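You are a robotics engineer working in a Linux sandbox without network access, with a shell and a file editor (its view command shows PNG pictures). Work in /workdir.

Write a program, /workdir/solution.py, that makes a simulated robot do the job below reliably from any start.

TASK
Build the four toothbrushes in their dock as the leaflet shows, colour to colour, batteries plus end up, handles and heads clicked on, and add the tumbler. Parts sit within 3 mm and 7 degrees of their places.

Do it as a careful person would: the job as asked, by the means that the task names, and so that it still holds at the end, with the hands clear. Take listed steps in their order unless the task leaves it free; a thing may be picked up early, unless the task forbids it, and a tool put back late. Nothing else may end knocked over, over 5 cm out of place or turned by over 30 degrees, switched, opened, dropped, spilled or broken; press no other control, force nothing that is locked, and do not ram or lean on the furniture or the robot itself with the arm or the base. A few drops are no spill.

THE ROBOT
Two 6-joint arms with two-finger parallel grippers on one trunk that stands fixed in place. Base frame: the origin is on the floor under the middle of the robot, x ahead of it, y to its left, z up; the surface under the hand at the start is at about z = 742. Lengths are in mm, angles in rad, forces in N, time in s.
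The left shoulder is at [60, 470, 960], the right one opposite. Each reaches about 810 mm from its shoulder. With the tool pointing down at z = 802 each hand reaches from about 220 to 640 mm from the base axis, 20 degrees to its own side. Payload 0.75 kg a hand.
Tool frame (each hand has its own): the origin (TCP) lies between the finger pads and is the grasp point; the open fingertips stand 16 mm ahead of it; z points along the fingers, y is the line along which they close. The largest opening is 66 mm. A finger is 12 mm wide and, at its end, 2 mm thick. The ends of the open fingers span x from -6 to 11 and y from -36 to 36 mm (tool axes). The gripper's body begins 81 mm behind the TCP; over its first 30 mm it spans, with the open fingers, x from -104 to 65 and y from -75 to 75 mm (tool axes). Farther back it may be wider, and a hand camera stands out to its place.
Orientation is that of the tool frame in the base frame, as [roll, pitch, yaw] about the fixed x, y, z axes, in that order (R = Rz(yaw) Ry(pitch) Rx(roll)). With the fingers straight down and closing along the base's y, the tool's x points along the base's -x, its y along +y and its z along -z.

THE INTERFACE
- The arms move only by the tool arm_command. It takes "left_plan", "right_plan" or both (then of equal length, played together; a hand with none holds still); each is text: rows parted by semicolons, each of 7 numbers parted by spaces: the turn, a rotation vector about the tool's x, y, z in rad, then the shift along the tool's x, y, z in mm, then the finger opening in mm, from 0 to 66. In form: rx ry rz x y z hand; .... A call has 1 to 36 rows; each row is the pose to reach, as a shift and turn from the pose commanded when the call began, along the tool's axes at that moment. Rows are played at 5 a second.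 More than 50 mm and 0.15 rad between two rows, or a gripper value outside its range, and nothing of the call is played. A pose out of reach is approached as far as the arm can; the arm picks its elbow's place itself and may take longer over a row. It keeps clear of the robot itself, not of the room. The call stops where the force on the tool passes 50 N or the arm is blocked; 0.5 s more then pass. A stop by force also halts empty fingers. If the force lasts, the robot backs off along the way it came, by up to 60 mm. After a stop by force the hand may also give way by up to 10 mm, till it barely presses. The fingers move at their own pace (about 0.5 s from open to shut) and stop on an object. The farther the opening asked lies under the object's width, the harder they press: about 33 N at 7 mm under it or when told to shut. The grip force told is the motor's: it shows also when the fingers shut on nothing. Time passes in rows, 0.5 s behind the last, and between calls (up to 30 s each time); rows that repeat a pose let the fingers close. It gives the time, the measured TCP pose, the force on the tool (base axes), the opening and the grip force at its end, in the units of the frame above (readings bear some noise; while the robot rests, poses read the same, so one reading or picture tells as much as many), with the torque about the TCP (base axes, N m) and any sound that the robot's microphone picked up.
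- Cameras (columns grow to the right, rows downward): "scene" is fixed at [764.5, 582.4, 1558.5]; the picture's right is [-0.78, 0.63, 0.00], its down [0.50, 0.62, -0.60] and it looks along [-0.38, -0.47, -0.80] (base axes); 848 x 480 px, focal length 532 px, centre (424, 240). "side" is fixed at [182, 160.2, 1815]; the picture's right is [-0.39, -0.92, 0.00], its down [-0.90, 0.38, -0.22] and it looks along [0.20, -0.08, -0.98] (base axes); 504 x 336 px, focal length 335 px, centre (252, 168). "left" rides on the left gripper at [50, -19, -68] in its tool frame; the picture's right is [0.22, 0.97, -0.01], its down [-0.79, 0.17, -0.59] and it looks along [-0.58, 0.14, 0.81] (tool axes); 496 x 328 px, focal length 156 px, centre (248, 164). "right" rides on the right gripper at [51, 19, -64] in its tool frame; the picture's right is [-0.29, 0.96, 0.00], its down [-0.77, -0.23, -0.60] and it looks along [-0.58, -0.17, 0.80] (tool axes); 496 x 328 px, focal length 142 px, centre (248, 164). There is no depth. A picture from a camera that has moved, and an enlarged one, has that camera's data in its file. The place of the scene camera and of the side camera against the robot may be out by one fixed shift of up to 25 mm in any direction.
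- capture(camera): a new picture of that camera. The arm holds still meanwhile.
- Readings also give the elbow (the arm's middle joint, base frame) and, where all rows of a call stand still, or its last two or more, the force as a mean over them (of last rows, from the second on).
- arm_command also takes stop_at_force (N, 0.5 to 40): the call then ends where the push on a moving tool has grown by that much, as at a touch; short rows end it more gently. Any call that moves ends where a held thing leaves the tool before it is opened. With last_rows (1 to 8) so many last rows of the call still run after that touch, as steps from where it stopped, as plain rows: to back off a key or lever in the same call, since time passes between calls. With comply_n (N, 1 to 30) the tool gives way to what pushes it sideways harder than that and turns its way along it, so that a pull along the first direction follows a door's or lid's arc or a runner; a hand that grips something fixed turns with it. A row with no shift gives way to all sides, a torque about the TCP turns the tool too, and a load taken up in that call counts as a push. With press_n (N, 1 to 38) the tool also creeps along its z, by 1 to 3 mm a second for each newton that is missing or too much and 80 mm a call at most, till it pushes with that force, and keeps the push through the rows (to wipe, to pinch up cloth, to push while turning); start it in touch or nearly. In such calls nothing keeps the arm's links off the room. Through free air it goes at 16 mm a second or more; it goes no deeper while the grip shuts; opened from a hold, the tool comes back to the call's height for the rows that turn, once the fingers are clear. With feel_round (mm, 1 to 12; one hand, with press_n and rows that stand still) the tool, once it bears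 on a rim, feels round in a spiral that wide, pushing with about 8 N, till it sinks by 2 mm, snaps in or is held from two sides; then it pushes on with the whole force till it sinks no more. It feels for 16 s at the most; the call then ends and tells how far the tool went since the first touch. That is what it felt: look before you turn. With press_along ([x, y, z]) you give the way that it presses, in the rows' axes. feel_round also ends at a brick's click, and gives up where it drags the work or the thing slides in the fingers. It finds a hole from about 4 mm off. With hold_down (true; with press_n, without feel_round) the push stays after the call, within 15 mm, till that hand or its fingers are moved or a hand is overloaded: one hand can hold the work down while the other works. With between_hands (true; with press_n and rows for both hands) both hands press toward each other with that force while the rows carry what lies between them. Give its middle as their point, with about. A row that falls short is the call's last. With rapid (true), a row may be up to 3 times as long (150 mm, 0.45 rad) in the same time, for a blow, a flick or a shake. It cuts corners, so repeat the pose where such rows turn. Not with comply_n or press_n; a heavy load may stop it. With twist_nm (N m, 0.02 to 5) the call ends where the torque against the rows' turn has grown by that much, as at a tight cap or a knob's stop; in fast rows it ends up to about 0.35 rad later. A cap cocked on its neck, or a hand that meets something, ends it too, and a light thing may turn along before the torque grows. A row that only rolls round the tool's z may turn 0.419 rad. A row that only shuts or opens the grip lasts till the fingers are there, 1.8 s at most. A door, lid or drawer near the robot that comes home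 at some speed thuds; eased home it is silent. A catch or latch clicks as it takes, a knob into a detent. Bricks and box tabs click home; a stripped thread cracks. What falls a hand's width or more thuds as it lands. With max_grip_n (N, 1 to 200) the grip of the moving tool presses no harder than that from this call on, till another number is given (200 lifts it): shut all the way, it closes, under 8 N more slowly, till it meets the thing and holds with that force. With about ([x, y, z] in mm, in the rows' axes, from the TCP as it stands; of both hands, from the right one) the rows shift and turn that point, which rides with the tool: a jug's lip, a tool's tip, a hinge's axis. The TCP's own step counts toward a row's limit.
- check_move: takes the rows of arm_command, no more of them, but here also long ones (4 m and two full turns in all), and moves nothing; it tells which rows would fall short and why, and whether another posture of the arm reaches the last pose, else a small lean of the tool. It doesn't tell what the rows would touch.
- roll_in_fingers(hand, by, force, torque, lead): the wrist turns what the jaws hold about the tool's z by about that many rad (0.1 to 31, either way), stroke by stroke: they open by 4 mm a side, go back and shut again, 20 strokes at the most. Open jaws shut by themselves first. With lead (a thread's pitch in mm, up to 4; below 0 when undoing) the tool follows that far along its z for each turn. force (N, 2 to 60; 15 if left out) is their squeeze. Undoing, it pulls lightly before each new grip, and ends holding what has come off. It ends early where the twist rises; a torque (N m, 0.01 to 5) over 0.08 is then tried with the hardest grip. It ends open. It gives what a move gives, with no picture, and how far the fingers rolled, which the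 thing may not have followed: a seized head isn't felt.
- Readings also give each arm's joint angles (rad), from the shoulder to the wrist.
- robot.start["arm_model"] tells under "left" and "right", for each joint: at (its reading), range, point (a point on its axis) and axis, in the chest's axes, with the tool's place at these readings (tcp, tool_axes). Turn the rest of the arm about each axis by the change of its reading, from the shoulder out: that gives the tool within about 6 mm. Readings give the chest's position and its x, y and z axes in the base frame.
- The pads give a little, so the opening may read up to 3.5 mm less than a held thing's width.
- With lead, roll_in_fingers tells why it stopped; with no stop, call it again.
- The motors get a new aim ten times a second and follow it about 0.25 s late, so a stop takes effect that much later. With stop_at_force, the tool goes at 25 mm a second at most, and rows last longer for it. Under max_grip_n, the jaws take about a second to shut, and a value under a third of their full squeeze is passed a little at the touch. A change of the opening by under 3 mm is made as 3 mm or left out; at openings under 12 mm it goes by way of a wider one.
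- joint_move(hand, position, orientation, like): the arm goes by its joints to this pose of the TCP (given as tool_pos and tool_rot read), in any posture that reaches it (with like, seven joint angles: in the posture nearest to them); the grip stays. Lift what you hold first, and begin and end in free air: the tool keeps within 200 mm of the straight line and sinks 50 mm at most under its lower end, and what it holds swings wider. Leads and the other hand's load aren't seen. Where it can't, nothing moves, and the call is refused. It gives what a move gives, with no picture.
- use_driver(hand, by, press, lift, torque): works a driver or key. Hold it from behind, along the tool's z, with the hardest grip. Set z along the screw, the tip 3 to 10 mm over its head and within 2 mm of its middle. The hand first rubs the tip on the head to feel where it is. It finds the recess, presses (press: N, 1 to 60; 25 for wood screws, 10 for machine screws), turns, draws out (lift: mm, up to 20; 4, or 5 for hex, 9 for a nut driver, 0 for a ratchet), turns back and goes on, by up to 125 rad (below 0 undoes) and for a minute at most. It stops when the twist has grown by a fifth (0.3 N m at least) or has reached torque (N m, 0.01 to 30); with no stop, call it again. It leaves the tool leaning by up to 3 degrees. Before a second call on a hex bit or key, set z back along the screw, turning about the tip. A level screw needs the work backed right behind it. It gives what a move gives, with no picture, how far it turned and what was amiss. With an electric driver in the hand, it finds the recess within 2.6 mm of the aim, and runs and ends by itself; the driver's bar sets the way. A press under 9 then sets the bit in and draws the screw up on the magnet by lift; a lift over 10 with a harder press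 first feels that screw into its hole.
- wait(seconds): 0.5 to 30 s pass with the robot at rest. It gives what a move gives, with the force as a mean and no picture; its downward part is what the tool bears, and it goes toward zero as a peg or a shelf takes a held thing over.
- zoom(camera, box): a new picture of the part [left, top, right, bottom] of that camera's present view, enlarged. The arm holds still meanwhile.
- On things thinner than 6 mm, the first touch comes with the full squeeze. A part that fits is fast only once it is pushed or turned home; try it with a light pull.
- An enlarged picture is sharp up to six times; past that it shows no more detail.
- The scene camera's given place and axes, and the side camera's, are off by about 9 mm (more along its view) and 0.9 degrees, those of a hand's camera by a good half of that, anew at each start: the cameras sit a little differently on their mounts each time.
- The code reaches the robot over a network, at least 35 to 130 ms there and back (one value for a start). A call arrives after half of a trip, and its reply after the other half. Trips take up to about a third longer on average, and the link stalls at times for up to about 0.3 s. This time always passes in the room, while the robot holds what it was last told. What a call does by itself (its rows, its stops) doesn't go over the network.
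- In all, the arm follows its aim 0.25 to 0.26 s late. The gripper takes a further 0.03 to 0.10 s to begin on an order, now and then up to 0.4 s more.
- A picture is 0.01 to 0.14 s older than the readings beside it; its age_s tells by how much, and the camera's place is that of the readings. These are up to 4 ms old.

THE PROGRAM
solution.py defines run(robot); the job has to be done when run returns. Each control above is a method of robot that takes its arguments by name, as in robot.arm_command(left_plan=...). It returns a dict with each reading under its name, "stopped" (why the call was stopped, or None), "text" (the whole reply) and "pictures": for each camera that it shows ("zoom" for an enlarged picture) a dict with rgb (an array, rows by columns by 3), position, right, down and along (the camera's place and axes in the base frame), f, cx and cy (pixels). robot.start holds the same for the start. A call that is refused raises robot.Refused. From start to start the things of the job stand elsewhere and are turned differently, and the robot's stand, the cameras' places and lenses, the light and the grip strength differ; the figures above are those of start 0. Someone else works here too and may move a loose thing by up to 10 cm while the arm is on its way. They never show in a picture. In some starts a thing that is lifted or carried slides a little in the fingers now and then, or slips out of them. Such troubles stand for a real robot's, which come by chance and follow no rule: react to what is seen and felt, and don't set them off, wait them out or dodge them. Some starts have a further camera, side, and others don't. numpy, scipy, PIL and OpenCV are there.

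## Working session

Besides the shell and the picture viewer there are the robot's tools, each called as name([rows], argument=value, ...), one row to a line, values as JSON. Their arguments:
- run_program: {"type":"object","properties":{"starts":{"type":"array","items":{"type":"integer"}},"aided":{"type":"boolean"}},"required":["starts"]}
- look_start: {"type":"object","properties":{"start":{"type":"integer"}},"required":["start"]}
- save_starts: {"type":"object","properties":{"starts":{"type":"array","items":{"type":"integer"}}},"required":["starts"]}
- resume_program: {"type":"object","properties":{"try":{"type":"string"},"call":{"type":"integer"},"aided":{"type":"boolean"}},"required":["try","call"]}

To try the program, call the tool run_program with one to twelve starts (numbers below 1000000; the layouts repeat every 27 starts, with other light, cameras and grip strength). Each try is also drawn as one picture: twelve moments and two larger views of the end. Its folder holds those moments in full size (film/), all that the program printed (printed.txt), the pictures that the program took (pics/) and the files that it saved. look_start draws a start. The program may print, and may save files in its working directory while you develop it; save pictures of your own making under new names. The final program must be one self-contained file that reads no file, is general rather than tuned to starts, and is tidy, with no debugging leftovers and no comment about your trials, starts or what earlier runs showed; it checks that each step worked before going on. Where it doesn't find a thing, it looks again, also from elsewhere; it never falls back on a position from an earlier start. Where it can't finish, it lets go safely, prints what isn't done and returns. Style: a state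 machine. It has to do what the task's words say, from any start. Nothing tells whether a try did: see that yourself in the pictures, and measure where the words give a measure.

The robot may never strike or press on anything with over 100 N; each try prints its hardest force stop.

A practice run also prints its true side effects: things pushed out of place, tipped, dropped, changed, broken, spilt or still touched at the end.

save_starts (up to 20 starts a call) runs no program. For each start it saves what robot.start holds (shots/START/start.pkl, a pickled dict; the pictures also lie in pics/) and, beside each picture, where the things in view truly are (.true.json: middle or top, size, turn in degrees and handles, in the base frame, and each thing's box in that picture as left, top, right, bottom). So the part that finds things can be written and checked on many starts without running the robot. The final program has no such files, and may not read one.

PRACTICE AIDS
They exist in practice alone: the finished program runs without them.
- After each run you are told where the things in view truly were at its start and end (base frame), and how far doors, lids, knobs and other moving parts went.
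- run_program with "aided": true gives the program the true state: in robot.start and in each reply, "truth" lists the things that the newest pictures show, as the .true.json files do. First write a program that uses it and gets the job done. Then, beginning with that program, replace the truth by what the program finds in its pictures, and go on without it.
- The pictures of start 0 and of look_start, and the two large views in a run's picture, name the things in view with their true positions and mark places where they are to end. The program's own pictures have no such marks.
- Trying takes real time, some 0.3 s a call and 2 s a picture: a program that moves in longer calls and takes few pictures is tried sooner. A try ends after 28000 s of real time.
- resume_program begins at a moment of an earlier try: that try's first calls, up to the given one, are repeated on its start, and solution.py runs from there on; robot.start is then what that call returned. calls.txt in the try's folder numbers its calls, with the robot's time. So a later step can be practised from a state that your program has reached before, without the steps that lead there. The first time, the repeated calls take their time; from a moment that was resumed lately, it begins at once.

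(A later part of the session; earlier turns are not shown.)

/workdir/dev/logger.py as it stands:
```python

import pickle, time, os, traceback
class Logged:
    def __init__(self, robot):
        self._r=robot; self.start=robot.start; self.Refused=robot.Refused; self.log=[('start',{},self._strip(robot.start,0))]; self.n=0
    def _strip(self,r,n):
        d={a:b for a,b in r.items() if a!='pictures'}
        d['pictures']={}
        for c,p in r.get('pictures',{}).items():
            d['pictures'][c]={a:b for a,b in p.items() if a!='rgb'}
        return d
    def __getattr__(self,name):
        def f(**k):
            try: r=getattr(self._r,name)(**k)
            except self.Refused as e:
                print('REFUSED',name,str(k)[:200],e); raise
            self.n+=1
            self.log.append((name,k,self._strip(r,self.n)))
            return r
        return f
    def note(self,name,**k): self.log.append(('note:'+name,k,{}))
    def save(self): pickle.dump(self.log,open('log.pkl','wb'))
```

```bash
cd /workdir && cat src/f_find.py
```

```text
from e_room import *  # DEV


# ----------------------------------------------------------------------------
# Finding things: the dock, the arms' errors, the leaflet and the loose parts
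# ----------------------------------------------------------------------------

TILE = 160.0  # the table is searched in squares of this size
SURE = 0.62
WOOD = 0.52  # wood looks at most this orange
TURNS = np.arange(8) * np.pi / 4


def patches(view, distance, materials):
    """Patches of colour in a view as (strength, material, pixel), the strongest first."""
    size = max(3.5 * view.f / distance, 1.0)
    tints = np.array([cv2.GaussianBlur(affinity(view.rgb, m), (0, 0), size / 3) for m in range(YELLOW + 1)])
    found = []
    for material in materials:
        if material == BLACK:
            amount = -0.5 * colour_features(view.rgb)[2] - 0.5 * tints[:YELLOW].max(0)
        else:
            amount = np.maximum(tints[material], 0) * (tints[material] >= tints[:YELLOW].max(0))
        amount = np.where(view.free > 0, amount, np.median(amount[view.free > 0]))
        width = size * (3 if material == TEAL else 1)
        around = cv2.blur(amount, (int(20 * width) | 1,) * 2)
        smooth = cv2.GaussianBlur(amount, (0, 0), width)
        peaks = smooth == ndimage.maximum_filter(smooth, int(6 * width) | 1)
        peaks &= smooth > around + {ORANGE: 0.13, BLACK: 0.2}.get(material, 0.05)
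        if material == ORANGE:
            peaks &= amount > WOOD
        for v, u in np.argwhere(peaks & (view.free > 0)):
            first = np.maximum((v - int(8 * width), u - int(8 * width)), 0)
            window = smooth[first[0]:v + int(8 * width), first[1]:u + int(8 * width)]
            regions = ndimage.label(window > 0.7 * smooth[v, u] + 0.3 * around[v, u])[0]
            middle = first + np.argwhere(regions == regions[v - first[0], u - first[1]]).mean(0)
            found.append((float(smooth[v, u] - around[v, u]), material, middle[::-1]))
    return sorted(found, key=lambda patch: -patch[0])


def spot_dock(view, table):
    """The dock, from four patches of different colours in an even row; None if there is none."""
    found = patches(view, (view.eye[2] - table) * 1.1, range(4))
    if len(found) < 4:
        return None
    colours = np.array([material for _, material, _ in found])
    points = view.at_height([pixel for _, _, pixel in found], table + 28)
    rows = []
    for i, j in np.argwhere(colours[:, None] < colours):
        length = np.linalg.norm(points[j] - points[i])
        if 120 < length < 205 and max(points[i, 0], points[j, 0]) < 720:
            inner = [c for c in range(4) if c not in colours[[i, j]]]
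            for order in (inner, inner[::-1]):
                miss = max(np.linalg.norm(points[colours == c] - points[i] - (points[j] - points[i]) * k / 3,
                                          axis=1).min(initial=FAR) for k, c in zip((1, 2), order))
                rows.append((miss, i, j, (colours[i], *order, colours[j])))
    best, best_share = None, 0.62
    for miss, i, j, order in sorted(row for row in rows if row[0] < 30)[:6]:
        for first, last, way in ((i, j, 1), (j, i, -1)):
            along = unit(points[last] - points[first])
            middle = (points[first] + points[last]) / 2 + 32 * along - 28 * UP
            dock = Dock(order[::way], 0.97, pose(axis_rot(2, math.atan2(along[1], along[0])), middle))
            for _ in range(2):
                fit = Fit([view], dock.model, dock.T, spread(0.1 * view.depth(middle), 5), search=20)
                dock.T = fit.T
            if fit.share > best_share and fit.count > 60:
                ratio = (view.eye[2] - table) / (view.eye[2] - fit.T[2, 3])
                best, best_share = Dock(dock.colours, dock.scale * ratio, pose(
                    axis_rot(2, heading_of(fit.T)), view.eye + ratio * (fit.T[:3, 3] - view.eye))), fit.share
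    return best


class Calibration:
    """Works out both arms' errors, the dock's pose and its size from views of the dock."""

    ARM_SPREAD = np.array([0.03] * 3 + [0.06] * 3 + [8, 8, 8, 0.008, 0.008, 0.001] + [1] * 3 + [0.007] * 3)
    SPREAD = np.r_[ARM_SPREAD, ARM_SPREAD, 60, 60, 30, 0.3, 0.2]

    def __init__(self, room):
        self.room, self.first = room, room.dock
        self.sightings = {arm: [] for arm in room.arms}
        self.x = np.zeros(len(self.SPREAD))

    def sight(self, arm):
        """Look at the dock from where the hand is; tells whether it was seen well."""
        dock, rough = self.room.dock, len(self.sightings[arm]) < 3
        view = arm.look(dock.corners(), 45 if rough else 15)
        eye = apply(inverse(dock.T), view.eye)
        fit = Fit([view], dock.model, dock.T, spread(20, 5, about=eye), search=50 if rough else 20)
        for _ in range(2):
            fit = Fit([view], dock.model, fit.T, spread(20, 5, about=eye))
        if fit.share < 0.66 or fit.count < 120:
            return False
        noise = 4 * np.linalg.inv(fit.information) + np.linalg.inv(spread(0.4, 0.1, about=eye))
        self.sightings[arm].append((arm.q, inverse(view.T) @ fit.T, dock.scale,
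                                    np.linalg.cholesky(np.linalg.inv(noise)).T))
        self.x = least_squares(self.misses, self.x, loss="soft_l1", f_scale=2.0, max_nfev=8).x
        self.room.dock = Dock(dock.colours, *self.assume(self.x))
        self.room.table = self.room.dock.T[2, 3]
        return True

    def assume(self, x):
        values = x * self.SPREAD
        for arm, errors in zip(self.room.arms, values[:36].reshape(2, 18)):
            arm.set_errors(errors)
        return (self.first.scale * math.exp(values[40]),
                shifted(self.first.T, values[36:39]) @ pose(axis_rot(2, values[39])))

    def misses(self, x):
        scale, T = self.assume(x)
        misses = [x]
        for arm, sightings in self.sightings.items():
            if sightings:
                q, seen, assumed, weight = (np.array(column) for column in zip(*sightings))
                seen[:, :3, 3] *= scale / assumed[:, None]
                miss = twist_between(seen, inverse(arm.tool_at(q) @ arm.mount) @ T)
                misses.append((weight @ miss[..., None]).ravel())
        return np.concatenate(misses)

    def measure(self, arm, wanted=9):
        """View the dock from postures that differ as much as they can."""
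        room = self.room
        room.engage(arm)
        tried = [arm.q]
        while len(self.sightings[arm]) < wanted and len(tried) <= 2 * wanted:
            q, cost = room.viewpoints(arm, room.dock.T[:3, 3], (190, 330), (42, 90), but=[room.dock])
            if not len(q):
                break
            apart = np.linalg.norm((q[:, None] - tried) * (2, 3, 2, 1, 1.5, 0.5), axis=2).min(1)
            tried.append(q[np.argmax(apart - 0.5 * cost - 0.3 * np.linalg.norm(q - arm.q, axis=1))])
            room.travel(arm, tried[-1])
            self.sight(arm)
        return len(self.sightings[arm]) >= wanted - 3


def stereo_points(first, second):
    """Points in space, from corners that can be followed from one view into another."""
    a, b = (np.clip(view.rgb.mean(2) * 110 / view.rgb.mean(), 0, 255).astype(np.uint8)
            for view in (first, second))
    corners = cv2.goodFeaturesToTrack(a, 700, 0.02, 5, mask=cv2.erode(first.free, np.ones((13, 13))))
    if corners is None:
        return np.zeros((0, 3))
    corners = corners[:, 0]
    u = first.rays(corners)
    guess = second.project(first.eye + 420 * u).astype(np.float32)
    moved, followed, error = cv2.calcOpticalFlowPyrLK(a, b, corners, guess, winSize=(13, 13), maxLevel=2,
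                                                      flags=cv2.OPTFLOW_USE_INITIAL_FLOW)
    v, baseline = second.rays(moved), second.eye - first.eye
    normal = np.cross(u, v)
    distance = (np.cross(baseline, v) * normal).sum(1) / np.maximum((normal ** 2).sum(1), 1e-12)
    good = (followed[:, 0] > 0) & (error[:, 0] < 12) & second.shows(moved) & (distance > 100)
    return (first.eye + distance[:, None] * u)[good & (np.abs(unit(normal) @ baseline) < 2.5)]


def fit_leaflet(points, table, random):
    """The leaflet as a box behind the leaning plane that most of the points lie in."""
    points = points[(points[:, 2] > table + 15) & (points[:, 2] < table + 330) & (points[:, 0] < 1100)]
    if len(points) < 40:
        return None
    trios = points[random.integers(len(points), size=(600, 3))]
    normals = unit(np.cross(trios[:, 1] - trios[:, 0], trios[:, 2] - trios[:, 0]))
    within = np.abs(normals @ points.T - (normals * trios[:, 0]).sum(1)[:, None]) < 7
    within &= ((np.abs(normals[:, 2]) > 0.2) & (np.abs(normals[:, 2]) < 0.85))[:, None]
    face = points[within[within.sum(1).argmax()]]
    face = face[(np.linalg.norm(face[:, None] - face, axis=2) < 45).sum(1) > 5]
    if len(face) < 40:
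        return None
    middle = face.mean(0)
    behind = np.linalg.svd(face - middle, full_matrices=False)[2][2]
    behind *= -np.sign(behind[2])
    along = unit(np.cross(behind, UP))
    upward = np.cross(along, behind)
    T = pose(np.c_[along, behind, upward], middle - upward * (middle[2] - table) / upward[2])
    local = apply(inverse(T), face)
    return T, (local[:, 0].min() - 22, -4, -100), (local[:, 0].max() + 22, 200, local[:, 2].max() + 25)


def find_leaflet(room):
    points = [np.zeros((0, 3))]
    for arm in sorted(room.arms, key=lambda arm: -np.abs(arm.q - PARKED).max()):
        target = np.array([720, 0.3 * arm.kin.shoulder[1] + 50, room.table + 110])
        if room.view_from(arm, target, (380, 450), (25, 40), (-0.4, 0.4)):
            region = target + box_corners((0, -330, -130), (0, 330, 190))
            first = arm.look(region)
            arm.glide(shifted(arm.tool, (0, 0.1 * arm.kin.shoulder[1], 0)), 12.0)
            points.append(stereo_points(first, arm.look(region)))
    room.leaflet = fit_leaflet(np.vstack(points), room.table, room.random)


def likeness(fit, model, others):
    """The least share of any of a fitted model's materials that looks as it should."""
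    view = fit.edges[0].view
    outline = view.project(apply(fit.T, fit.edges[0].points))
    pixels = np.stack(np.meshgrid(*np.linspace(outline.min(0), outline.max(0), 26).T), -1).reshape(-1, 2)
    pixels = pixels[view.shows(pixels)]
    if not len(pixels):
        return 0.0
    _, material, shade, index = cast(view.eye, view.rays(pixels), placed(model, fit.T) + others)
    rgb = view.colours(pixels[None])[0]
    a, b, light = colour_features(rgb)
    light -= np.median(colour_features(view.rgb[::4, ::4][view.free[::4, ::4] > 0])[2])
    tints = np.array([affinity(rgb, m) for m in range(YELLOW + 1)])
    right = {m: (tints[m] > 0.14) & (tints[m] > 0.75 * tints.max(0)) for m in range(YELLOW + 1)}
    right[ORANGE] &= tints[ORANGE] > WOOD + 0.05
    right[WHITE] = (np.hypot(a, b) < 0.25) & (light > -0.6)
    right[BLACK] = (np.hypot(a, b) < 0.35) & (light < -0.4)
    own = (index >= 0) & (index < len(model)) & ((shade >= 0) | (material == TEAL))
    shares = [right[m][own & (material == m)].mean() for m in right if (own & (material == m)).sum() >= 8]
    return float(min(shares, default=0.0))


def resting_prior(part, T, shift, turn):
    """A loose part may be anywhere near, but it keeps its height and its tilt."""
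    tilt = 0.7 if T[2, 2] > 0.9 else 20 if part.kind == "head" else 1.5
    return spread((shift, shift, 2.0), (tilt, tilt, turn), T[:3, :3].T, part.mark)


def certainty(fit, part, others):
    """How surely a fit has found the part, from 0 to 1."""
    return fit.share * min(1.0, likeness(fit, part.model, others) / 0.55) if fit.count > 14 else 0.0


def recognise(room, view, pixel, part, lying, floor):
    """How surely a patch in a view is this part, and the pose that it would have."""
    guesses = []
    for heading in np.linspace(0, 2 * np.pi, 36 if lying else 12 if part.kind == "head" else 1, False):
        for roll in (0, 1.57, 3.14, 4.71) if lying and part.kind == "head" else (0,):
            T = part.resting(lying, heading, room.table + floor * part.scale, roll)
            guesses.append(shifted(T, view.at_height(pixel, apply(T, part.mark)[2]) * (1, 1, 0)))

    def promise(T):
        edges = Edges(view, part.model, T, spacing=5.0)
        reach = 6 * view.f / max(view.depth(T[:3, 3]), 50)
        return edges.best_shift(T, reach)[1] if len(edges.points) > 10 else 0.0

    others = room.others(part)
    fits = [Fit([view], part.model, T, resting_prior(part, T, 12, 20), others, 8 + part.bulk[0, 3] / 2)
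            for T in sorted(guesses, key=promise)[-3:]]
    return max(((certainty(fit, part, others), fit.T) for fit in fits), key=lambda result: result[0])


def look_closely(room, arm, part, T, prior=None, known=False):
    """Fit a part in an enlarged view: how surely it is there (None if hidden), and its pose.

    Of a part whose pose is known well, a smaller piece will do.
    """
    middles = part.spheres(T)[:, :3]
    view, others = arm.look(middles, part.bulk[:, 3].max() + 16), room.others(part)
    shown = view.shows(view.project(middles)) & (
        cast(view.eye, unit(middles - view.eye), others)[0] > np.linalg.norm(middles - view.eye, axis=1) - 30)
    if (shown.mean() < (0.25 if known else 0.7) or (part.kind == "head" and not shown[-1])
            or len(Edges(view, part.model, T, others).points) < 30):
        trace("  hidden", part, shown * 1)  # DEV
        return None, T
    guesses = [T @ pose(axis_rot(2, turn)) for turn in (TURNS if part.kind == "head" and not known else (0.0,))]
    fits = [Fit([view], part.model, G, resting_prior(part, G, 6, 20) if prior is None else prior, others, 12)
            for G in guesses]
    fit = max(fits, key=lambda fit: fit.share)
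    trace("  close", part, fit.share, fit.count, certainty(fit, part, others), fit.T[:3, 3] - T[:3, 3], np.degrees(heading_of(fit.T)))  # DEV
    return certainty(fit, part, others), fit.T


def see_dock(room, arm, *but):
    """The dock's pose as seen from where the hand is; None if it is not near where it was."""
    model, others = room.assembly(*but)
    view = arm.look(np.vstack([room.dock.corners(), room.dock.corners() + 60 * UP]), 15)
    fit = Fit([view], model, room.dock.T, spread((6, 6, 1.5), (0.3, 0.3, 3)), others, 15)
    trace("  see dock", fit.share, fit.count, twist_between(room.dock.T, fit.T) * [1, 1, 1, 57, 57, 57])  # DEV
    if fit.share < 0.55 or fit.count < 40:
        return None
    room.move_dock(fit.T)
    return fit.T


def find_dock_again(room, arm):
    """Look for the dock, with what is in it, within a hand's width of where it was."""
    for _ in room.views_around(arm, room.dock.T[:3, 3], (260, 340), (45, 70), [room.dock]):
        if see_dock(room, arm) is not None:
            return
        model, others = room.assembly()
        view = arm.look(room.dock.corners(), 110)
        guesses = [room.dock.T @ pose(axis_rot(2, turn), (x, y, 0))
                   for x in (-70, 0, 70) for y in (-70, 0, 70) for turn in (-0.4, -0.2, 0, 0.2, 0.4)]
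        prior = spread((40, 40, 1.5), (0.3, 0.3, 10))
        fits = [Fit([view], model, T, prior, others, 45) for T in guesses]
        fit = Fit([view], model, max(fits, key=lambda fit: fit.count).T, prior, others, 15)
        if fit.share > 0.6 and fit.count > 80:
            room.move_dock(fit.T)
            return
    raise Setback("the dock is not to be found")


def offset_from_home(room, arm, part):
    """The pose of a part as seen from its place in the dock; None if it does not show there."""
    seen = see_dock(room, arm, part)
    if seen is None:
        return None
    guess = seen @ part.home @ pose(axis_rot(2, heading_of(inverse(room.dock.T) @ part.T)))
    sure, T = look_closely(room, arm, part, guess, spread((1.2, 1.2, 5), (1.5, 1.5, 20)), part.kind != "head")
    if (sure or 0.0) < 0.5:
        return None
    part.T = room.dock.T @ inverse(seen) @ T
    trace("  offset", part, twist_between(seen @ part.home, T) * [1, 1, 1, 57, 57, 57], part.clicked, true_offset(room, part))  # DEV
    return inverse(seen @ part.home) @ T


def attitudes(part, fallen):
    """The ways in which a part may rest: whether it lies, and the height of what it rests on."""
    usual = part.kind == "handle", RACK_TOP if part.kind == "head" else 0.0
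    return sorted({usual, (False, 0.0), (True, 0.0), (True, 14.5)}) if fallen else [usual]


def explained(room, view, spot, colour):
    """Whether a patch of colour lies off the table or belongs to a known thing."""
    if spot[0] < PLATFORM[1][0] or room.behind_leaflet(view.eye, spot):
        return True
    fan = spot + 7 * np.array([(0, 0), (1, 0), (-1, 0), (0, 1), (0, -1)]) @ view.T[:3, :2].T
    material = cast(view.eye, unit(fan - view.eye), room.others())[1]
    return (material == colour).any() or (colour == BLACK and material[0] not in (GREY, UNKNOWN))


def scan(room, arm, centre, fallen):
    """Look for the missing parts around a point of the table, from where the hand is."""
    view = arm.look(centre + box_corners((-TILE, -TILE, 0), (TILE, TILE, 100)) * 0.55)
    colours = sorted({part.colour for part in room.missing()})
    for _, colour, pixel in patches(view, np.linalg.norm(centre - view.eye), colours):
        spot = view.at_height(pixel, room.table + 20)
        wanted = {part.kind: part for part in room.missing()[::-1] if part.colour == colour}
        if not wanted or np.abs(spot - centre).max() > 0.8 * TILE or explained(room, view, spot, colour):
            continue
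        results = [(*recognise(room, view, pixel, part, *attitude), part)
                   for part in wanted.values() for attitude in attitudes(part, fallen)]
        trace("scan", colour, spot.round(), [(p.kind, round(c, 2)) for c, _, p in results])  # DEV
        results = [(*look_closely(room, arm, part, T), part)
                   for sure, T, part in sorted(results, key=lambda result: -result[0])[:3] if sure > 0.4]
        sure, T, part = max(results, key=lambda result: result[0] or 0.0, default=(0.0, None, None))
        if (sure or 0.0) > SURE:
            part.T = T


def check_neighbours(room, arm, part):
    """Bring what is known of the parts and the table around a part up to date."""
    for other in room.parts:
        if other is not part and other.T is not None and not other.in_dock:
            spot = other.middle()
            if np.linalg.norm(spot - part.middle()) < 110:
                sure, T = look_closely(room, arm, other, other.T)
                if sure is not None and sure < 0.35:
                    other.T = None
                    scan(room, arm, np.r_[spot[:2], room.table], True)
                elif sure is not None and sure > SURE:
                    other.T = T
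    room.map_table(arm.look())


def survey(room, near, wanted=None):
    """Go over the table piece by piece, from several sides, for one part or for all."""
    tiles = np.array([(x, y, room.table) for x in 265 + TILE * np.arange(4) for y in TILE * np.arange(-3.5, 4)])
    tiles = np.vstack([np.r_[near[:2], room.table], tiles])
    if room.leaflet:
        tiles = tiles[box_distance(apply(inverse(room.leaflet[0]), tiles), *room.leaflet[1:]) > -45]
    area = tiles[:, None] + [(x, y, 20) for x in TILE * np.linspace(-0.45, 0.45, 4)
                             for y in TILE * np.linspace(-0.45, 0.45, 4)]
    looks, bearings = np.zeros(len(tiles)), np.zeros(len(tiles))
    room.searching = True
    while looks.min() < 3 and (wanted.T is None if wanted else room.missing()):
        distance = np.linalg.norm(tiles[:, :2] - near[:2], axis=1)
        k = np.argmin(np.where(looks < 3, distance + looks * (250 if wanted else FAR), np.inf))
        arm, least = room.nearest_arm(tiles[k]), looks[k]
        aside = 0.9 * (least > 0)
        looks[k] += 1
        if not room.view_from(arm, tiles[k], (220, 340), (36, 52) if least else (45, 62),
                              (bearings[k] + aside, bearings[k] + 2 * np.pi - aside)):
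            continue
        wide = arm.look()
        sight = tiles - wide.eye
        good = ((wide.shows(wide.project(area)).mean(1) > 0.9) & (np.linalg.norm(sight, axis=1) < 440)
                & (np.abs(unit(sight)[:, 2] + 0.76) < 0.19) & (looks <= least))
        looks += good
        for j in [k, *np.flatnonzero(good)]:
            bearings[j] = math.atan2(sight[j, 1], sight[j, 0])
            if room.missing():
                scan(room, arm, tiles[j], bool(wanted) or least > 1)
        room.map_table(wide)
        if not wanted:
            lacking = {part.kind for part in room.missing()}
            fellows = [part.T[:3, 3] for part in room.parts if part.kind in lacking and part.T is not None]
            near = np.mean(fellows, 0) if fellows and looks.min() > 0 else tiles[k]
    room.searching = False
```

```bash
cd /workdir && cat src/g_plan.py src/h_skill.py
```

```text
from f_find import *  # DEV


# ----------------------------------------------------------------------------
# Choosing a hand, a grip and, where no grip suits both ends, a stop on the way
# ----------------------------------------------------------------------------

# A family of grips: the height on the part down to which the fingertips go, how far they reach
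# past its axis, its width there, how much wider the fingers open, a cost, the angles between
# the fingers and its axis, and the range of |sin| of the angle between its y and the tool's.
Family = namedtuple("Family", "lowest past width play cost tilts sines", defaults=[(0.0, 1.0)])
STEEP = (0, 12, 24, 36, 48, 56, 64, -15, -30, -48, -58)
SQUARE = (45, 60, 75, 90, 105, 120, 132, 140, -40, -48, -60, -75, -90, -112)
FLAT = (45, 52, 60, 68, 76)
GRIPS = {
    "barrel": [Family(22.5, 9.0, 26.7, 13, 0.0, STEEP), Family(20.0, 5.0, 26.7, 8, 2.0, STEEP + SQUARE)],
    "battery": [Family(38.5, 7.0, 14.4, 13, 0.0, STEEP), Family(34.0, 4.5, 14.4, 9, 2.0, STEEP + SQUARE)],
    "handle": [Family(36.0, 8.0, 26.5, 13, 0.0, (0, 15, 30, -20) + FLAT + SQUARE[3:]),
               Family(36.0, 4.5, 26.5, 7, 1.5, FLAT + SQUARE[3:]),
               Family(16.0, 6.0, 27.0, 9, 2.0, SQUARE), Family(56.0, 6.0, 25.0, 9, 2.0, SQUARE),
               Family(84.0, 5.0, 6.1, 9, 4.0, (75, 90, 108, -70, -90, -112))],
    "head": [Family(58.5, 8.0, 15.4, 13, 0.0, STEEP, (0.0, 0.14)),
             Family(8.0, 5.0, 14.0, 16, 6.0, STEEP + SQUARE[2:], (0.7, 1.0)),
             Family(36.0, 5.0, 8.0, 22, 4.0, (60, 68, 76, 90, -60, -90))],
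    "tumbler": [Family(56.0, 12.0, 53.5, 13, 0.0, STEEP), Family(40.0, 8.0, 51.0, 13, 2.0, STEEP + SQUARE)],
}
SPINS = np.arange(24) * np.pi / 12
STOP_COST = 4.0

Grip = namedtuple("Grip", "pose width opening rise")  # the pose is the part's, in the tool's frame
Leg = namedtuple("Leg", "arm grip stop")  # one carry; without a stop it ends in the dock


def grips_of(part, family):
    tilt = np.radians(family.tilts)
    height = family.lowest * part.scale + family.past * np.abs(np.cos(tilt)) + 5 * np.abs(np.sin(tilt))
    R = axis_rot(1, np.pi + tilt)
    poses = pose(R, (PAD_MIDDLE, 0, FINGER[0][0] - family.past) - height[:, None] * R[:, :, 2])
    width = family.width * part.scale
    rise = max(part.depth + 28, part.bulk[-1, 2:].sum() - family.lowest * part.scale + 20)
    return [Grip(T, width, min(width + family.play, 66.0), rise) for T in poses]


def reach_costs(room, arm, part, T, grips, spins):
    """What it costs to come down on a part at T, for each grip and each spin about its axis."""
    tools = T @ pose(axis_rot(2, spins)) @ inverse(np.array([grip.pose for grip in grips]))[:, None]
    tools, (_, _, opening, rise) = tools.reshape(-1, 4, 4), grips[0]
    costs = np.full(len(tools), np.inf)
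    usable = np.flatnonzero((np.abs(tools[:, 2, 1]) < 0.8) & (tools[:, 2, 2] < -0.2))
    q = np.array([arm.joints_for(raised(tools[usable], share * rise)) for share in (0, 0.25, 0.55, 1)])
    cost = awkwardness(arm, q).max(0) + 4 * np.abs(tools[usable, 2, 1])
    fine = np.isfinite(cost) & (np.abs(q[-1] - q[0]).max(1) < 0.8)
    usable, q, cost = usable[fine], q[:, fine], cost[fine]
    if len(usable):
        but = [part]
        if np.linalg.norm(T[:3, 3] - (room.dock.T @ part.home)[:3, 3]) < 12:
            but += [room.dock] + [other for other in room.parts if other.in_dock and other.seat == part.seat]
            if part.kind in CLICKING:
                cost += 3 * (off_platform(arm, q[0] + HARDEST_PUSH * arm.give(q[0]), opening) < 0)
        free = room.clearance(arm, q.reshape(-1, 6), opening, but, working=True).reshape(4, -1).min(0)
        costs[usable] = cost + np.where(free > 1, 14 / (np.clip(free, 1, 25) + 1), np.inf)
    return costs.reshape(len(grips), -1)


def spins_at(T):
    """Spins to try; for a lying part, one of them has the fingers close level."""
    return SPINS + (math.atan2(T[2, 1], T[2, 0]) if T[2, 2] < 0.9 else 0.0)


def grip_costs(room, part, T, spins):
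    """The cost of holding a part at T, by arm, grip and spin."""
    tables = []
    for family in GRIPS[part.kind]:
        grips, sines = grips_of(part, family), np.abs(np.sin(spins))
        own = family.cost + 0.4 * (np.radians(family.tilts) - (0.9 if part.kind == "handle" else 0.3)) ** 2
        own = np.where((sines >= family.sines[0]) & (sines <= family.sines[1]), own[:, None] / 2, np.inf)
        tables.append([reach_costs(room, arm, part, T, grips, spins) + own for arm in room.arms])
    return np.concatenate(tables, axis=1)


def stops_for(room, part, lying):
    """Poses on bare table in which the part could be set down, to be taken anew."""
    free = CELL * ndimage.distance_transform_edt(ndimage.binary_closing(room.bare, np.ones((3, 3))))
    within = (CELLS[..., 0] > 270) & (CELLS[..., 0] < 600) & (np.abs(CELLS[..., 1]) < 450)
    spots = np.c_[CELLS[within], np.full(within.sum(), room.table)]
    free = np.minimum(free[within] + 5, room.to_things(spots, part))
    headings = SPINS[::3] if lying or part.kind == "head" else (0.0,)
    stops = []
    while free.max() > (60 if lying else 25 + part.bulk[:, 3].max()) and len(stops) < 8 + 6 * len(headings):
        spot = spots[np.argmax(np.minimum(free, 75) - np.abs(spots[:, 1]) / 25)]
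        free[np.linalg.norm(spots - spot, axis=1) < 90] = 0
        stops += [shifted(part.resting(lying, heading, 0.0), spot) for heading in headings]
    return stops


def any_spin(part, costs):
    """All parts but the heads are round and may end with any spin."""
    return costs if part.kind == "head" else np.broadcast_to(costs.min(-1, keepdims=True), costs.shape)


def plan_leg(room, part):
    """The first carry on the cheapest way of a part to its place; grips that failed cost more."""
    grips = [grip for family in GRIPS[part.kind] for grip in grips_of(part, family)]
    spins = spins_at(part.T)
    taking = grip_costs(room, part, part.T, spins)
    turns = (part.T @ pose(axis_rot(2, spins)) @ inverse(np.array([grip.pose for grip in grips]))[:, None])[..., :3, :3]
    for failed in part.failed_turns:
        taking += 3 * np.exp(2 * ((turns * failed).sum((-2, -1)) - 3))
    seating = any_spin(part, grip_costs(room, part, room.dock.T @ part.home, spins))
    stops, onward = [], seating[None]
    if (taking + seating).min() > 2 * STOP_COST and not part.in_dock:
        stops = stops_for(room, part, False)
        if part.T[2, 2] < 0.9 and part.kind != "head":
            stops += stops_for(room, part, True)
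    if stops:
        at_stops = np.array([grip_costs(room, part, T, SPINS if part.kind != "head" else spins) for T in stops])
        for _ in range(3):
            from_stops = (at_stops + onward.min(0)).min((1, 2, 3), keepdims=True)
            onward = np.concatenate([seating[None], any_spin(part, at_stops) + from_stops + STOP_COST])
    total = taking + onward
    if not np.isfinite(total.min()):
        raise Setback(f"no hand can bring the {part} to its place")
    end, side, k, spin = np.unravel_index(total.argmin(), total.shape)
    trace("plan", part, "end", end and ("up" if stops[end - 1][2, 2] > 0.9 else "lying"), "side", side, "grip", [(i, t) for i, f in enumerate(GRIPS[part.kind]) for t in f.tilts][k], "lateral", turns[k, spin, 2, 1], "cost", total.min(), taking[side, k, spin], "direct", (taking + seating).min())  # DEV
    grip = grips[k]._replace(pose=grips[k].pose @ pose(axis_rot(2, -spins[spin])))
    return Leg(room.arms[side], grip, ([None] + stops)[end])


def plan_set_aside(room, leg):
    """The carry of a held part to the easiest stop."""
    arm, part = leg.arm, leg.arm.held
    stops = stops_for(room, part, False) + stops_for(room, part, True)
    costs = [reach_costs(room, arm, part, T, [leg.grip._replace(pose=arm.grip)],
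                         SPINS[:1] if part.kind == "head" else SPINS).min() + room.random.random() for T in stops]
    if not np.isfinite(min(costs, default=np.inf)):
        raise Setback(f"there is no room to set the {part} down")
    return leg._replace(stop=stops[np.argmin(costs)])
from g_plan import *  # DEV


# ----------------------------------------------------------------------------
# Handling: taking, carrying, setting down, putting in and pushing home
# ----------------------------------------------------------------------------

# Where a part is tried, in mm from where its place was seen.
TRIES = [(0.0, 0.0, 0.0)] * 2 + [(1.7 * math.cos(k * np.pi / 3), 1.7 * math.sin(k * np.pi / 3), 0.0)
                                 for k in (0, 3, 1, 4, 2, 5)]


def settle(arm, goal, point, tolerance):
    """Glide to a pose, and again, until a point of the tool is close enough to where it belongs."""
    for attempt in range(5):
        arm.glide(goal, free=attempt == 0)
        miss = apply(arm.tool, point) - apply(goal, point)
        if np.linalg.norm(miss * (1, 1, 0.4)) < tolerance:
            break
    trace("  settle", attempt, miss)  # DEV


def fit_in_hand(room, arm):
    """See how the held part sits in the fingers."""
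    part, tool = arm.held, arm.tool
    if arm.gap < EMPTY:
        raise Setback(f"the {part} has slipped out")
    view, others = arm.look(part.spheres(tool @ arm.grip)[:, :3], part.bulk[:, 3].max() + 12), room.others(part)
    pads = pose(p=(PAD_MIDDLE, 0, 8))

    def fit(slide, swing):
        grip = shifted(pads @ pose(axis_rot(1, swing)) @ inverse(pads) @ arm.grip, -slide * tool[2, :3] * (1, 0, 1))
        prior = spread((3, 1, 3), (2, 5, 2), grip[:3, :3].T, apply(inverse(grip), pads[:3, 3]))
        return Fit([view], part.model, tool @ grip, prior, others, 5)

    best = fit(0.0, 0.0)
    if best.share < 0.7:
        best = max([fit(slide, swing) for slide in (0, 4, 9, -4) for swing in (0, -0.15, 0.15, -0.35, 0.35)],
                   key=lambda fit: fit.share * (fit.count > 20))
    trace("  inhand", best.share, best.count, twist_between(tool @ arm.grip, best.T) * [1, 1, 1, 57, 57, 57], "gap", arm.gap)  # DEV
    if best.share < 0.45:
        raise Setback(f"the {part} does not sit in the fingers as it should")
    arm.grip = inverse(tool) @ best.T


def grasp(room, part, leg):
    """Come over a part, make sure that it is still there, and shut the fingers on it."""
    arm, grip = leg.arm, leg.grip
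    room.engage(arm)
    arm.set_fingers(grip.opening)
    room.travel(arm, arm.joints_for(raised(part.T @ inverse(grip.pose), grip.rise)))
    sure, T = look_closely(room, arm, part, part.T, known=True)
    if sure is not None:
        moved, part.T = np.linalg.norm(apply(T, part.mark) - apply(part.T, part.mark)), T
        if sure < 0.45 or moved > 10:
            raise Setback(f"the {part} is no longer where it was")
    goal = part.T @ inverse(grip.pose)
    part.failed_turns.append(goal[:3, :3])
    arm.glide(raised(goal, grip.rise - 12))
    settle(arm, goal, (PAD_MIDDLE, 0, 8), 1.2)
    arm.set_fingers(0, 15 if part.kind == "tumbler" else 200)
    trace("  shut", arm.gap, grip.width)  # DEV
    if not max(grip.width - 5, EMPTY) < arm.gap < grip.width + 2.5:
        raise Setback(f"the fingers did not close on the {part}")
    part.failed_turns.pop()
    arm.held, arm.grip, part.T = part, grip.pose, None


def carry(room, leg, goal):
    """Bring the held part over a pose; returns that pose with the spin that suits the arm best."""
    arm, part = leg.arm, leg.arm.held
    spins = np.zeros(1) if part.kind == "head" else np.r_[spins_at(goal), spins_at(goal) + np.pi / 24]
    costs = reach_costs(room, arm, part, goal, [leg.grip._replace(pose=arm.grip), leg.grip], spins)
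    shift, turn = gap_between(arm.grip, leg.grip.pose)
    costs = np.minimum(costs[0], costs[1] + (10 if shift < 5 and turn < 0.07 else np.inf))
    trace("  carry", costs.min())  # DEV
    if not np.isfinite(costs.min()):
        raise Setback(f"the {part} cannot be brought there as it is held")
    goal = goal @ pose(axis_rot(2, spins[costs.argmin()]))
    room.travel(arm, arm.joints_for(raised(goal @ inverse(arm.grip), leg.grip.rise)))
    return goal


def let_go(room, leg):
    arm, part = leg.arm, leg.arm.held
    part.T, arm.held = arm.tool @ arm.grip, None
    arm.set_fingers(leg.grip.opening)
    arm.glide(raised(arm.tool, leg.grip.rise), 10)


def set_down(room, leg):
    """Lower the held part until the table bears it, and let go."""
    arm = leg.arm
    goal = carry(room, leg, leg.stop)
    arm.glide(shifted(goal @ inverse(arm.grip), 20 * UP))
    fit_in_hand(room, arm)
    arm.glide(shifted(goal @ inverse(arm.grip), 6 * UP))
    for depth in (2.5, 4.5, 6.5):
        arm.glide(shifted(goal @ inverse(arm.grip), -depth * UP), 3, free=False)
        trace("  lower", depth, height_over(arm, goal), arm.force)  # DEV
        if height_over(arm, goal) > 1.0 - depth:
            break
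    let_go(room, leg)


def height_over(arm, goal):
    return (arm.tool @ arm.grip)[2, 3] - goal[2, 3]


def see_place(room, arm, part):
    """Where the held part belongs, as this hand sees the dock and the part that takes it."""
    home = room.dock.T @ part.home
    view = arm.look(apply(home, [(0, 0, part.depth), (0, 0, 20 - part.home[2, 3])]), 45)
    model, others = room.assembly()
    fit = Fit([view], model, room.dock.T, spread((2, 2, 1), 0.4, about=part.home[:3, 3]), others, 6)
    place = apply(fit.T, part.home[:3, 3])
    trace("  dock", fit.share, fit.count, place - home[:3, 3])  # DEV
    if fit.edges and fit.share < 0.5:
        raise Setback("the dock does not look as it did")
    for host in room.parts:
        if host.seat == part.seat and host.kind == HOSTS.get(part.kind):
            mouth = apply(inverse(host.home) @ part.home, (0, 0, part.depth))
            fit = Fit([view], host.model, fit.T @ inverse(room.dock.T) @ host.T,
                      spread((1, 1, 0.3), 0.6), room.others(host), 3)
            trace("  host", fit.share, fit.count, apply(fit.T, mouth)[:2] - place[:2])  # DEV
            if fit.share > 0.5:
                place[:2] = apply(fit.T, mouth)[:2]
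    return place


def put_in(room, leg):
    """Line the held part up with its place, feel it in and lower it as far as it goes."""
    arm, part = leg.arm, leg.arm.held
    goal = carry(room, leg, room.dock.T @ part.home)

    def above(height, offset=0.0):
        return shifted(goal @ inverse(arm.grip), offset + height * UP)

    fit_in_hand(room, arm)
    for attempt, offset in enumerate(TRIES):
        if attempt < 3:
            arm.glide(above(part.depth + (19 if part.kind == "handle" and not attempt else 11)))
            fit_in_hand(room, arm)
            goal[:3, 3] = see_place(room, arm, part)
        settle(arm, above(part.depth + 3.5, offset), arm.grip[:3, 3], 0.9)
        arm.glide(above(part.depth - 6, offset), 3, free=False)
        trace("  enter", attempt, (arm.tool @ arm.grip)[:3, 3] - goal[:3, 3] - part.depth * UP, arm.force)  # DEV
        if height_over(arm, goal) < part.depth - 3.3:
            part.in_dock = True
            arm.glide(above(-1.5, offset), 6, free=False)
            trace("  down", (arm.tool @ arm.grip)[:3, 3] - goal[:3, 3], arm.force)  # DEV
            return goal
    raise Setback(f"the {part} does not go in")


def push_home(arm, goal):
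    """Push the held part straight down, harder step by step, until it clicks or is home."""
    part, light_touch, give = arm.held, arm.aim, arm.give(arm.q)
    clicking = part.kind in CLICKING
    with suppress(Setback):
        for force in np.arange(4, HARDEST_PUSH + 1 if clicking else 17, 4):
            if arm.clicks or arm.force[2] > HARDEST_PUSH + 2 or height_over(arm, goal) < (-5 if clicking else 1.5):
                break
            arm.play(np.linspace(arm.aim, light_touch + force * give, 4)[1:])
            trace("  push", force, (arm.tool @ arm.grip)[:3, 3] - goal[:3, 3], arm.force, arm.clicks)  # DEV
        if arm.aim is not light_touch:
            arm.play(np.linspace(arm.aim, light_touch, 7)[1:])
    arm.get_in_step()
    part.clicked |= arm.clicks > 0
```

```bash
cd /workdir && cat src/i_job.py; cat dev/hooks.py; cat dev/build.py; cat dev/ed.py
```

```text
from h_skill import *  # DEV


# ----------------------------------------------------------------------------
# The job, as a state machine: each state does one step and returns the next
# ----------------------------------------------------------------------------

MOST_SETBACKS = 7  # with one part, or while getting ready


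class Job:
    def __init__(self, robot):
        self.robot = robot
        self.room = Room([Arm(robot, side) for side in ("left", "right")])
        self.part = None  # the part being worked on
        self.leg = None  # the carry under way
        self.last_seen = np.array([300.0, 500.0, 0.0])  # where a search begins
        self.failed = None  # the state that had the last setback
        self.early_setbacks = 0
        self.tries_in_hand = 0
        self.reviews = 0

    def run(self):
        state = self.find_dock
        while state:
            trace("STATE", state.__name__, self.part)  # DEV
            try:
                state = state()
            except Setback as setback:
                print(f"Setback: {setback}")
                trace("SETBACK", setback)  # DEV
                self.failed, state = state, self.recover

    def find_dock(self):
        room = self.room
        for camera in ("left", "right", "scene", "side"):
            picture = self.robot.start["pictures"].get(camera)
            if picture and not room.dock:
                room.dock = spot_dock(View(picture, balance=white_balance(picture)), room.table)
        for y in (-60, 60, -250, 250):
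            target = np.array([400, y, room.table])
            if not room.dock and room.view_from(room.nearest_arm(target), target, (300, 380), (55, 85)):
                room.dock = spot_dock(room.nearest_arm(target).look(), room.table)
        if not room.dock:
            raise Setback("the dock is not to be seen")
        return self.calibrate

    def calibrate(self):
        calibration = Calibration(self.room)
        if not all(calibration.measure(arm) for arm in self.room.arms):
            self.room.dock = None
            raise Setback("the dock could not be measured")
        self.room.parts = self.room.dock.parts()
        return self.look_around

    def look_around(self):
        find_leaflet(self.room)
        survey(self.room, self.last_seen)
        note_state(self)  # DEV
        return self.choose

    def choose(self):
        """The next part: step by step as in the leaflet, each on top of finished ones."""
        parts = self.room.parts
        ready = [part for k, part in enumerate(parts) if not part.done and part.setbacks < MOST_SETBACKS
                 and all(other.done for other in parts[:k] if other.seat == part.seat)]
        if not ready:
            return self.review
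        self.part = min((part for part in ready if part.kind == ready[0].kind), key=lambda part: part.setbacks // 2)
        self.leg = None
        return self.verify if self.part.in_dock else self.search if self.part.T is None else self.locate

    def search(self):
        survey(self.room, self.last_seen, self.part)
        if self.part.T is None:
            self.part.setbacks += MOST_SETBACKS // 2
            raise Setback(f"the {self.part} is not to be found")
        return self.locate

    def locate(self):
        """Look at the part and its neighbours from close by."""
        room, part = self.room, self.part
        self.last_seen = part.middle()
        arm = room.nearest_arm(self.last_seen)
        for _ in room.views_around(arm, self.last_seen, (140, 220), (36, 58), [part]):
            sure, T = look_closely(room, arm, part, part.T)
            if sure is not None:
                break
        else:
            raise Setback(f"the {part} cannot be seen from close by")
        if sure < SURE:
            part.T = None
            raise Setback(f"the {part} is no longer where it was")
        part.T = T
        check_neighbours(room, arm, part)
        return self.take

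    def take(self):
        room, part = self.room, self.part
        self.leg = leg = plan_leg(room, part)
        grasp(room, part, leg)
        self.tries_in_hand = leg.arm.clicks = 0
        leg.arm.glide(raised(leg.arm.tool, leg.grip.rise), 10, free=False)
        fit_in_hand(room, leg.arm)
        return self.seat if leg.stop is None else self.stop_over

    def stop_over(self):
        set_down(self.room, self.leg)
        self.part.setbacks += 0.5
        return self.locate if self.part.setbacks < MOST_SETBACKS and not self.tries_in_hand else self.choose

    def set_aside(self):
        """Put a part that could not be placed back on the table, and doubt what it goes on."""
        self.leg = plan_set_aside(self.room, self.leg)
        for host in self.room.parts:
            if host.seat == self.part.seat and host.kind == HOSTS.get(self.part.kind):
                host.done = False
        return self.stop_over

    def seat(self):
        if self.tries_in_hand:
            find_dock_again(self.room, self.leg.arm)
        push_home(self.leg.arm, put_in(self.room, self.leg))
        let_go(self.room, self.leg)
        return self.verify

    def adjust(self):
        """Take a part that is in its place but not home, turn it right and push it on."""
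        room, part = self.room, self.part
        self.leg = leg = plan_leg(room, part)
        home = room.dock.T @ part.home
        goal = pose((home if part.kind == "head" else part.T)[:3, :3], [*part.T[:2, 3], home[2, 3]])
        grasp(room, part, leg)
        leg.arm.clicks = 0
        leg.arm.glide(shifted(goal @ inverse(leg.arm.grip), -1.5 * UP), 3, free=False)
        push_home(leg.arm, goal)
        let_go(room, leg)
        return self.verify

    def verify(self):
        """See from up to three sides whether the part sits as it should."""
        room, part = self.room, self.part
        self.last_seen = part.middle()
        arm = self.leg.arm if self.leg else room.nearest_arm(self.last_seen)
        there = False
        for _ in room.views_around(arm, self.last_seen, (150, 240), (30, 52), [part, room.dock]):
            offset = offset_from_home(room, arm, part)
            there |= offset is not None
            if offset is not None and part.sits(offset):
                part.done = True
                return self.choose
        if not there:
            part.T, part.in_dock, part.clicked = None, False, False
            raise Setback(f"the {part} is not in its place")
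        part.setbacks += 1
        return self.adjust if part.setbacks < MOST_SETBACKS else self.choose

    def review(self):
        """With all in place, look once more at whatever is on top."""
        self.reviews += 1
        if self.reviews > 1:
            return self.finish
        for part in self.room.parts:
            if part.done and part.kind in ("head", "tumbler"):
                part.done, part.setbacks = False, min(part.setbacks, MOST_SETBACKS - 2)
        return self.choose

    def recover(self):
        """Get the hand clear, see what it still holds, and go on from there."""
        part, leg = self.part, self.leg
        if not part:
            self.early_setbacks += 1
            return (self.finish if self.early_setbacks >= MOST_SETBACKS
                    else self.failed if self.room.dock else self.find_dock)
        part.setbacks += 1
        arm = self.room.working
        if arm.held and (arm.gap < EMPTY or part.in_dock):
            T = arm.tool @ arm.grip
            self.last_seen, arm.held = T[:3, 3], None
            part.in_dock = np.linalg.norm((T - self.room.dock.T @ part.home)[:2, 3]) < 6
            part.T = self.room.dock.T @ part.home if part.in_dock else None
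        with suppress(Setback):
            if leg and not arm.held:
                arm.set_fingers(leg.grip.opening)
            self.room.back_off(arm)
        if not arm.held:
            return self.choose
        self.tries_in_hand += 1
        if self.tries_in_hand > MOST_SETBACKS:
            return self.finish
        return self.seat if leg.stop is None and self.tries_in_hand < 2 else self.set_aside

    def finish(self):
        """Leave the hands empty and clear, and tell what is not done."""
        for arm in self.room.arms:
            if arm.held:
                with suppress(Setback):
                    load = arm.held.spheres(arm.tool @ arm.grip)
                    arm.glide(shifted(arm.tool, (self.room.table - min(load[:, 2] - load[:, 3])) * UP), 5, False)
                with suppress(Setback):
                    let_go(self.room, self.leg)
            for _ in range(3):
                with suppress(Setback):
                    self.room.back_off(arm)
                    self.room.park(arm)
        undone = [str(part) for part in self.room.parts if not part.done] if self.room.parts else ["everything"]
        print("Not done: " + ", ".join(undone) if undone else "All four toothbrushes and the tumbler are in the dock.")


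def run(robot):
    Job(robot).run()

np.set_printoptions(precision=2,suppress=True,linewidth=220,legacy='1.25')
_T=open('trace.txt','w'); _R=[None]
def trace(*a):
    r=_R[0]; print('[%d]'%r.n,*[('%.2f'%x if isinstance(x,float) else x) for x in a],file=_T); _T.flush()
_look=Arm.look
def _look2(self,*a,**k):
    v=_look(self,*a,**k); self.robot.note('view',T=v.T,tool=self.tool,gap=self.gap,balance=self.balance,side=self.side,n=self.robot.n); v.n=self.robot.n; return v
Arm.look=_look2
_run=globals().get('run')
def run(robot):
    robot=Logged(robot); _R[0]=robot; t=time.process_time()
    try: (globals().get('main') or _run)(robot)
    except Exception: traceback.print_exc(); trace(traceback.format_exc())
    trace('cpu',time.process_time()-t); robot.save()

def note_state(job):
    room=job.room; a=room.arms
    _R[0].note('state',x=np.concatenate([np.r_[m.offsets,twist_between(np.eye(4),m.base),twist_between(np.eye(4),m.tip)] for m in a]),dock=(room.dock.colours,room.dock.scale,room.dock.T),leaflet=room.leaflet,parts=[(p.kind,p.colour,p.T,p.seat) for p in room.parts],flags=[(p.in_dock,p.done,p.clicked) for p in room.parts],mounts=[m.mount for m in a],maps=(room.bare.copy(),room.clutter.copy(),room.to_clutter.astype('f2')),n=_R[0].n,arms=[(m.q,m.gap,m.held and room.parts.index(m.held),m.grip) for m in a],leg=job.leg and (a.index(job.leg.arm),tuple(job.leg.grip),job.leg.stop),part=job.part and room.parts.index(job.part))
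def true_offset(room,part):
    L=[t for n,k,x in _R[0].log[::-1][:5] for t in x.get('truth',[])]; D=[t for t in L if 'dock' in t['name']]
    P=[t for t in L if t['name'].endswith(part.kind) and (part.colour>3 or COLOUR_NAMES[part.colour] in t['name'])]
    if not D or not P: return ''
    T=pose(axis_rot(2,np.radians(D[0]['yaw'])),[*D[0]['centre'][:2],D[0]['foot_top_z'][0]])@part.home
    return min([np.r_[apply(inverse(T),[*t['centre'][:2],t['foot_top_z'][0]]),t['tilt'],t['yaw']-D[0]['yaw']].round(1) for t in P],key=lambda o:abs(o[:2]).sum())
def _noting(name):
    f=getattr(Job,name)
    def g(self):
        if self.room.parts: note_state(self)
        return f(self)
    g.__name__=name; setattr(Job,name,g)
for _n in ('take','seat','verify','recover','search','stop_over','adjust','locate','finish'): _noting(_n)
"""build.py [extra files...]: dev build (keeps trace lines, adds logger). build.py final: clean build."""
import sys,glob,re
final=sys.argv[1:]==['final']
out=''
for f in sorted(glob.glob('/workdir/src/*.py')):
    for l in open(f):
        if l.rstrip().endswith('# DEV') and (final or l.startswith('from ')): continue
        out+=l
if not final:
    out+=open('/workdir/dev/logger.py').read()+open('/workdir/dev/hooks.py').read()
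    for f in sys.argv[1:]: out+=open('/workdir/dev/'+f).read()
open('/workdir/solution.py','w').write(out)
compile(out,'solution.py','exec')
def sub(path,old,new,n=1):
    path='/workdir/src/'+path; s=open(path).read(); assert s.count(old)>=1,(path,old); assert n==0 or s.count(old)==1,('many',old); open(path,'w').write(s.replace(old,new))
def cut(path,a,b,new):
    path='/workdir/src/'+path; s=open(path).read(); i=s.index(a); j=s.index(b,i) if b else len(s); open(path,'w').write(s[:i]+new+s[j:])
```

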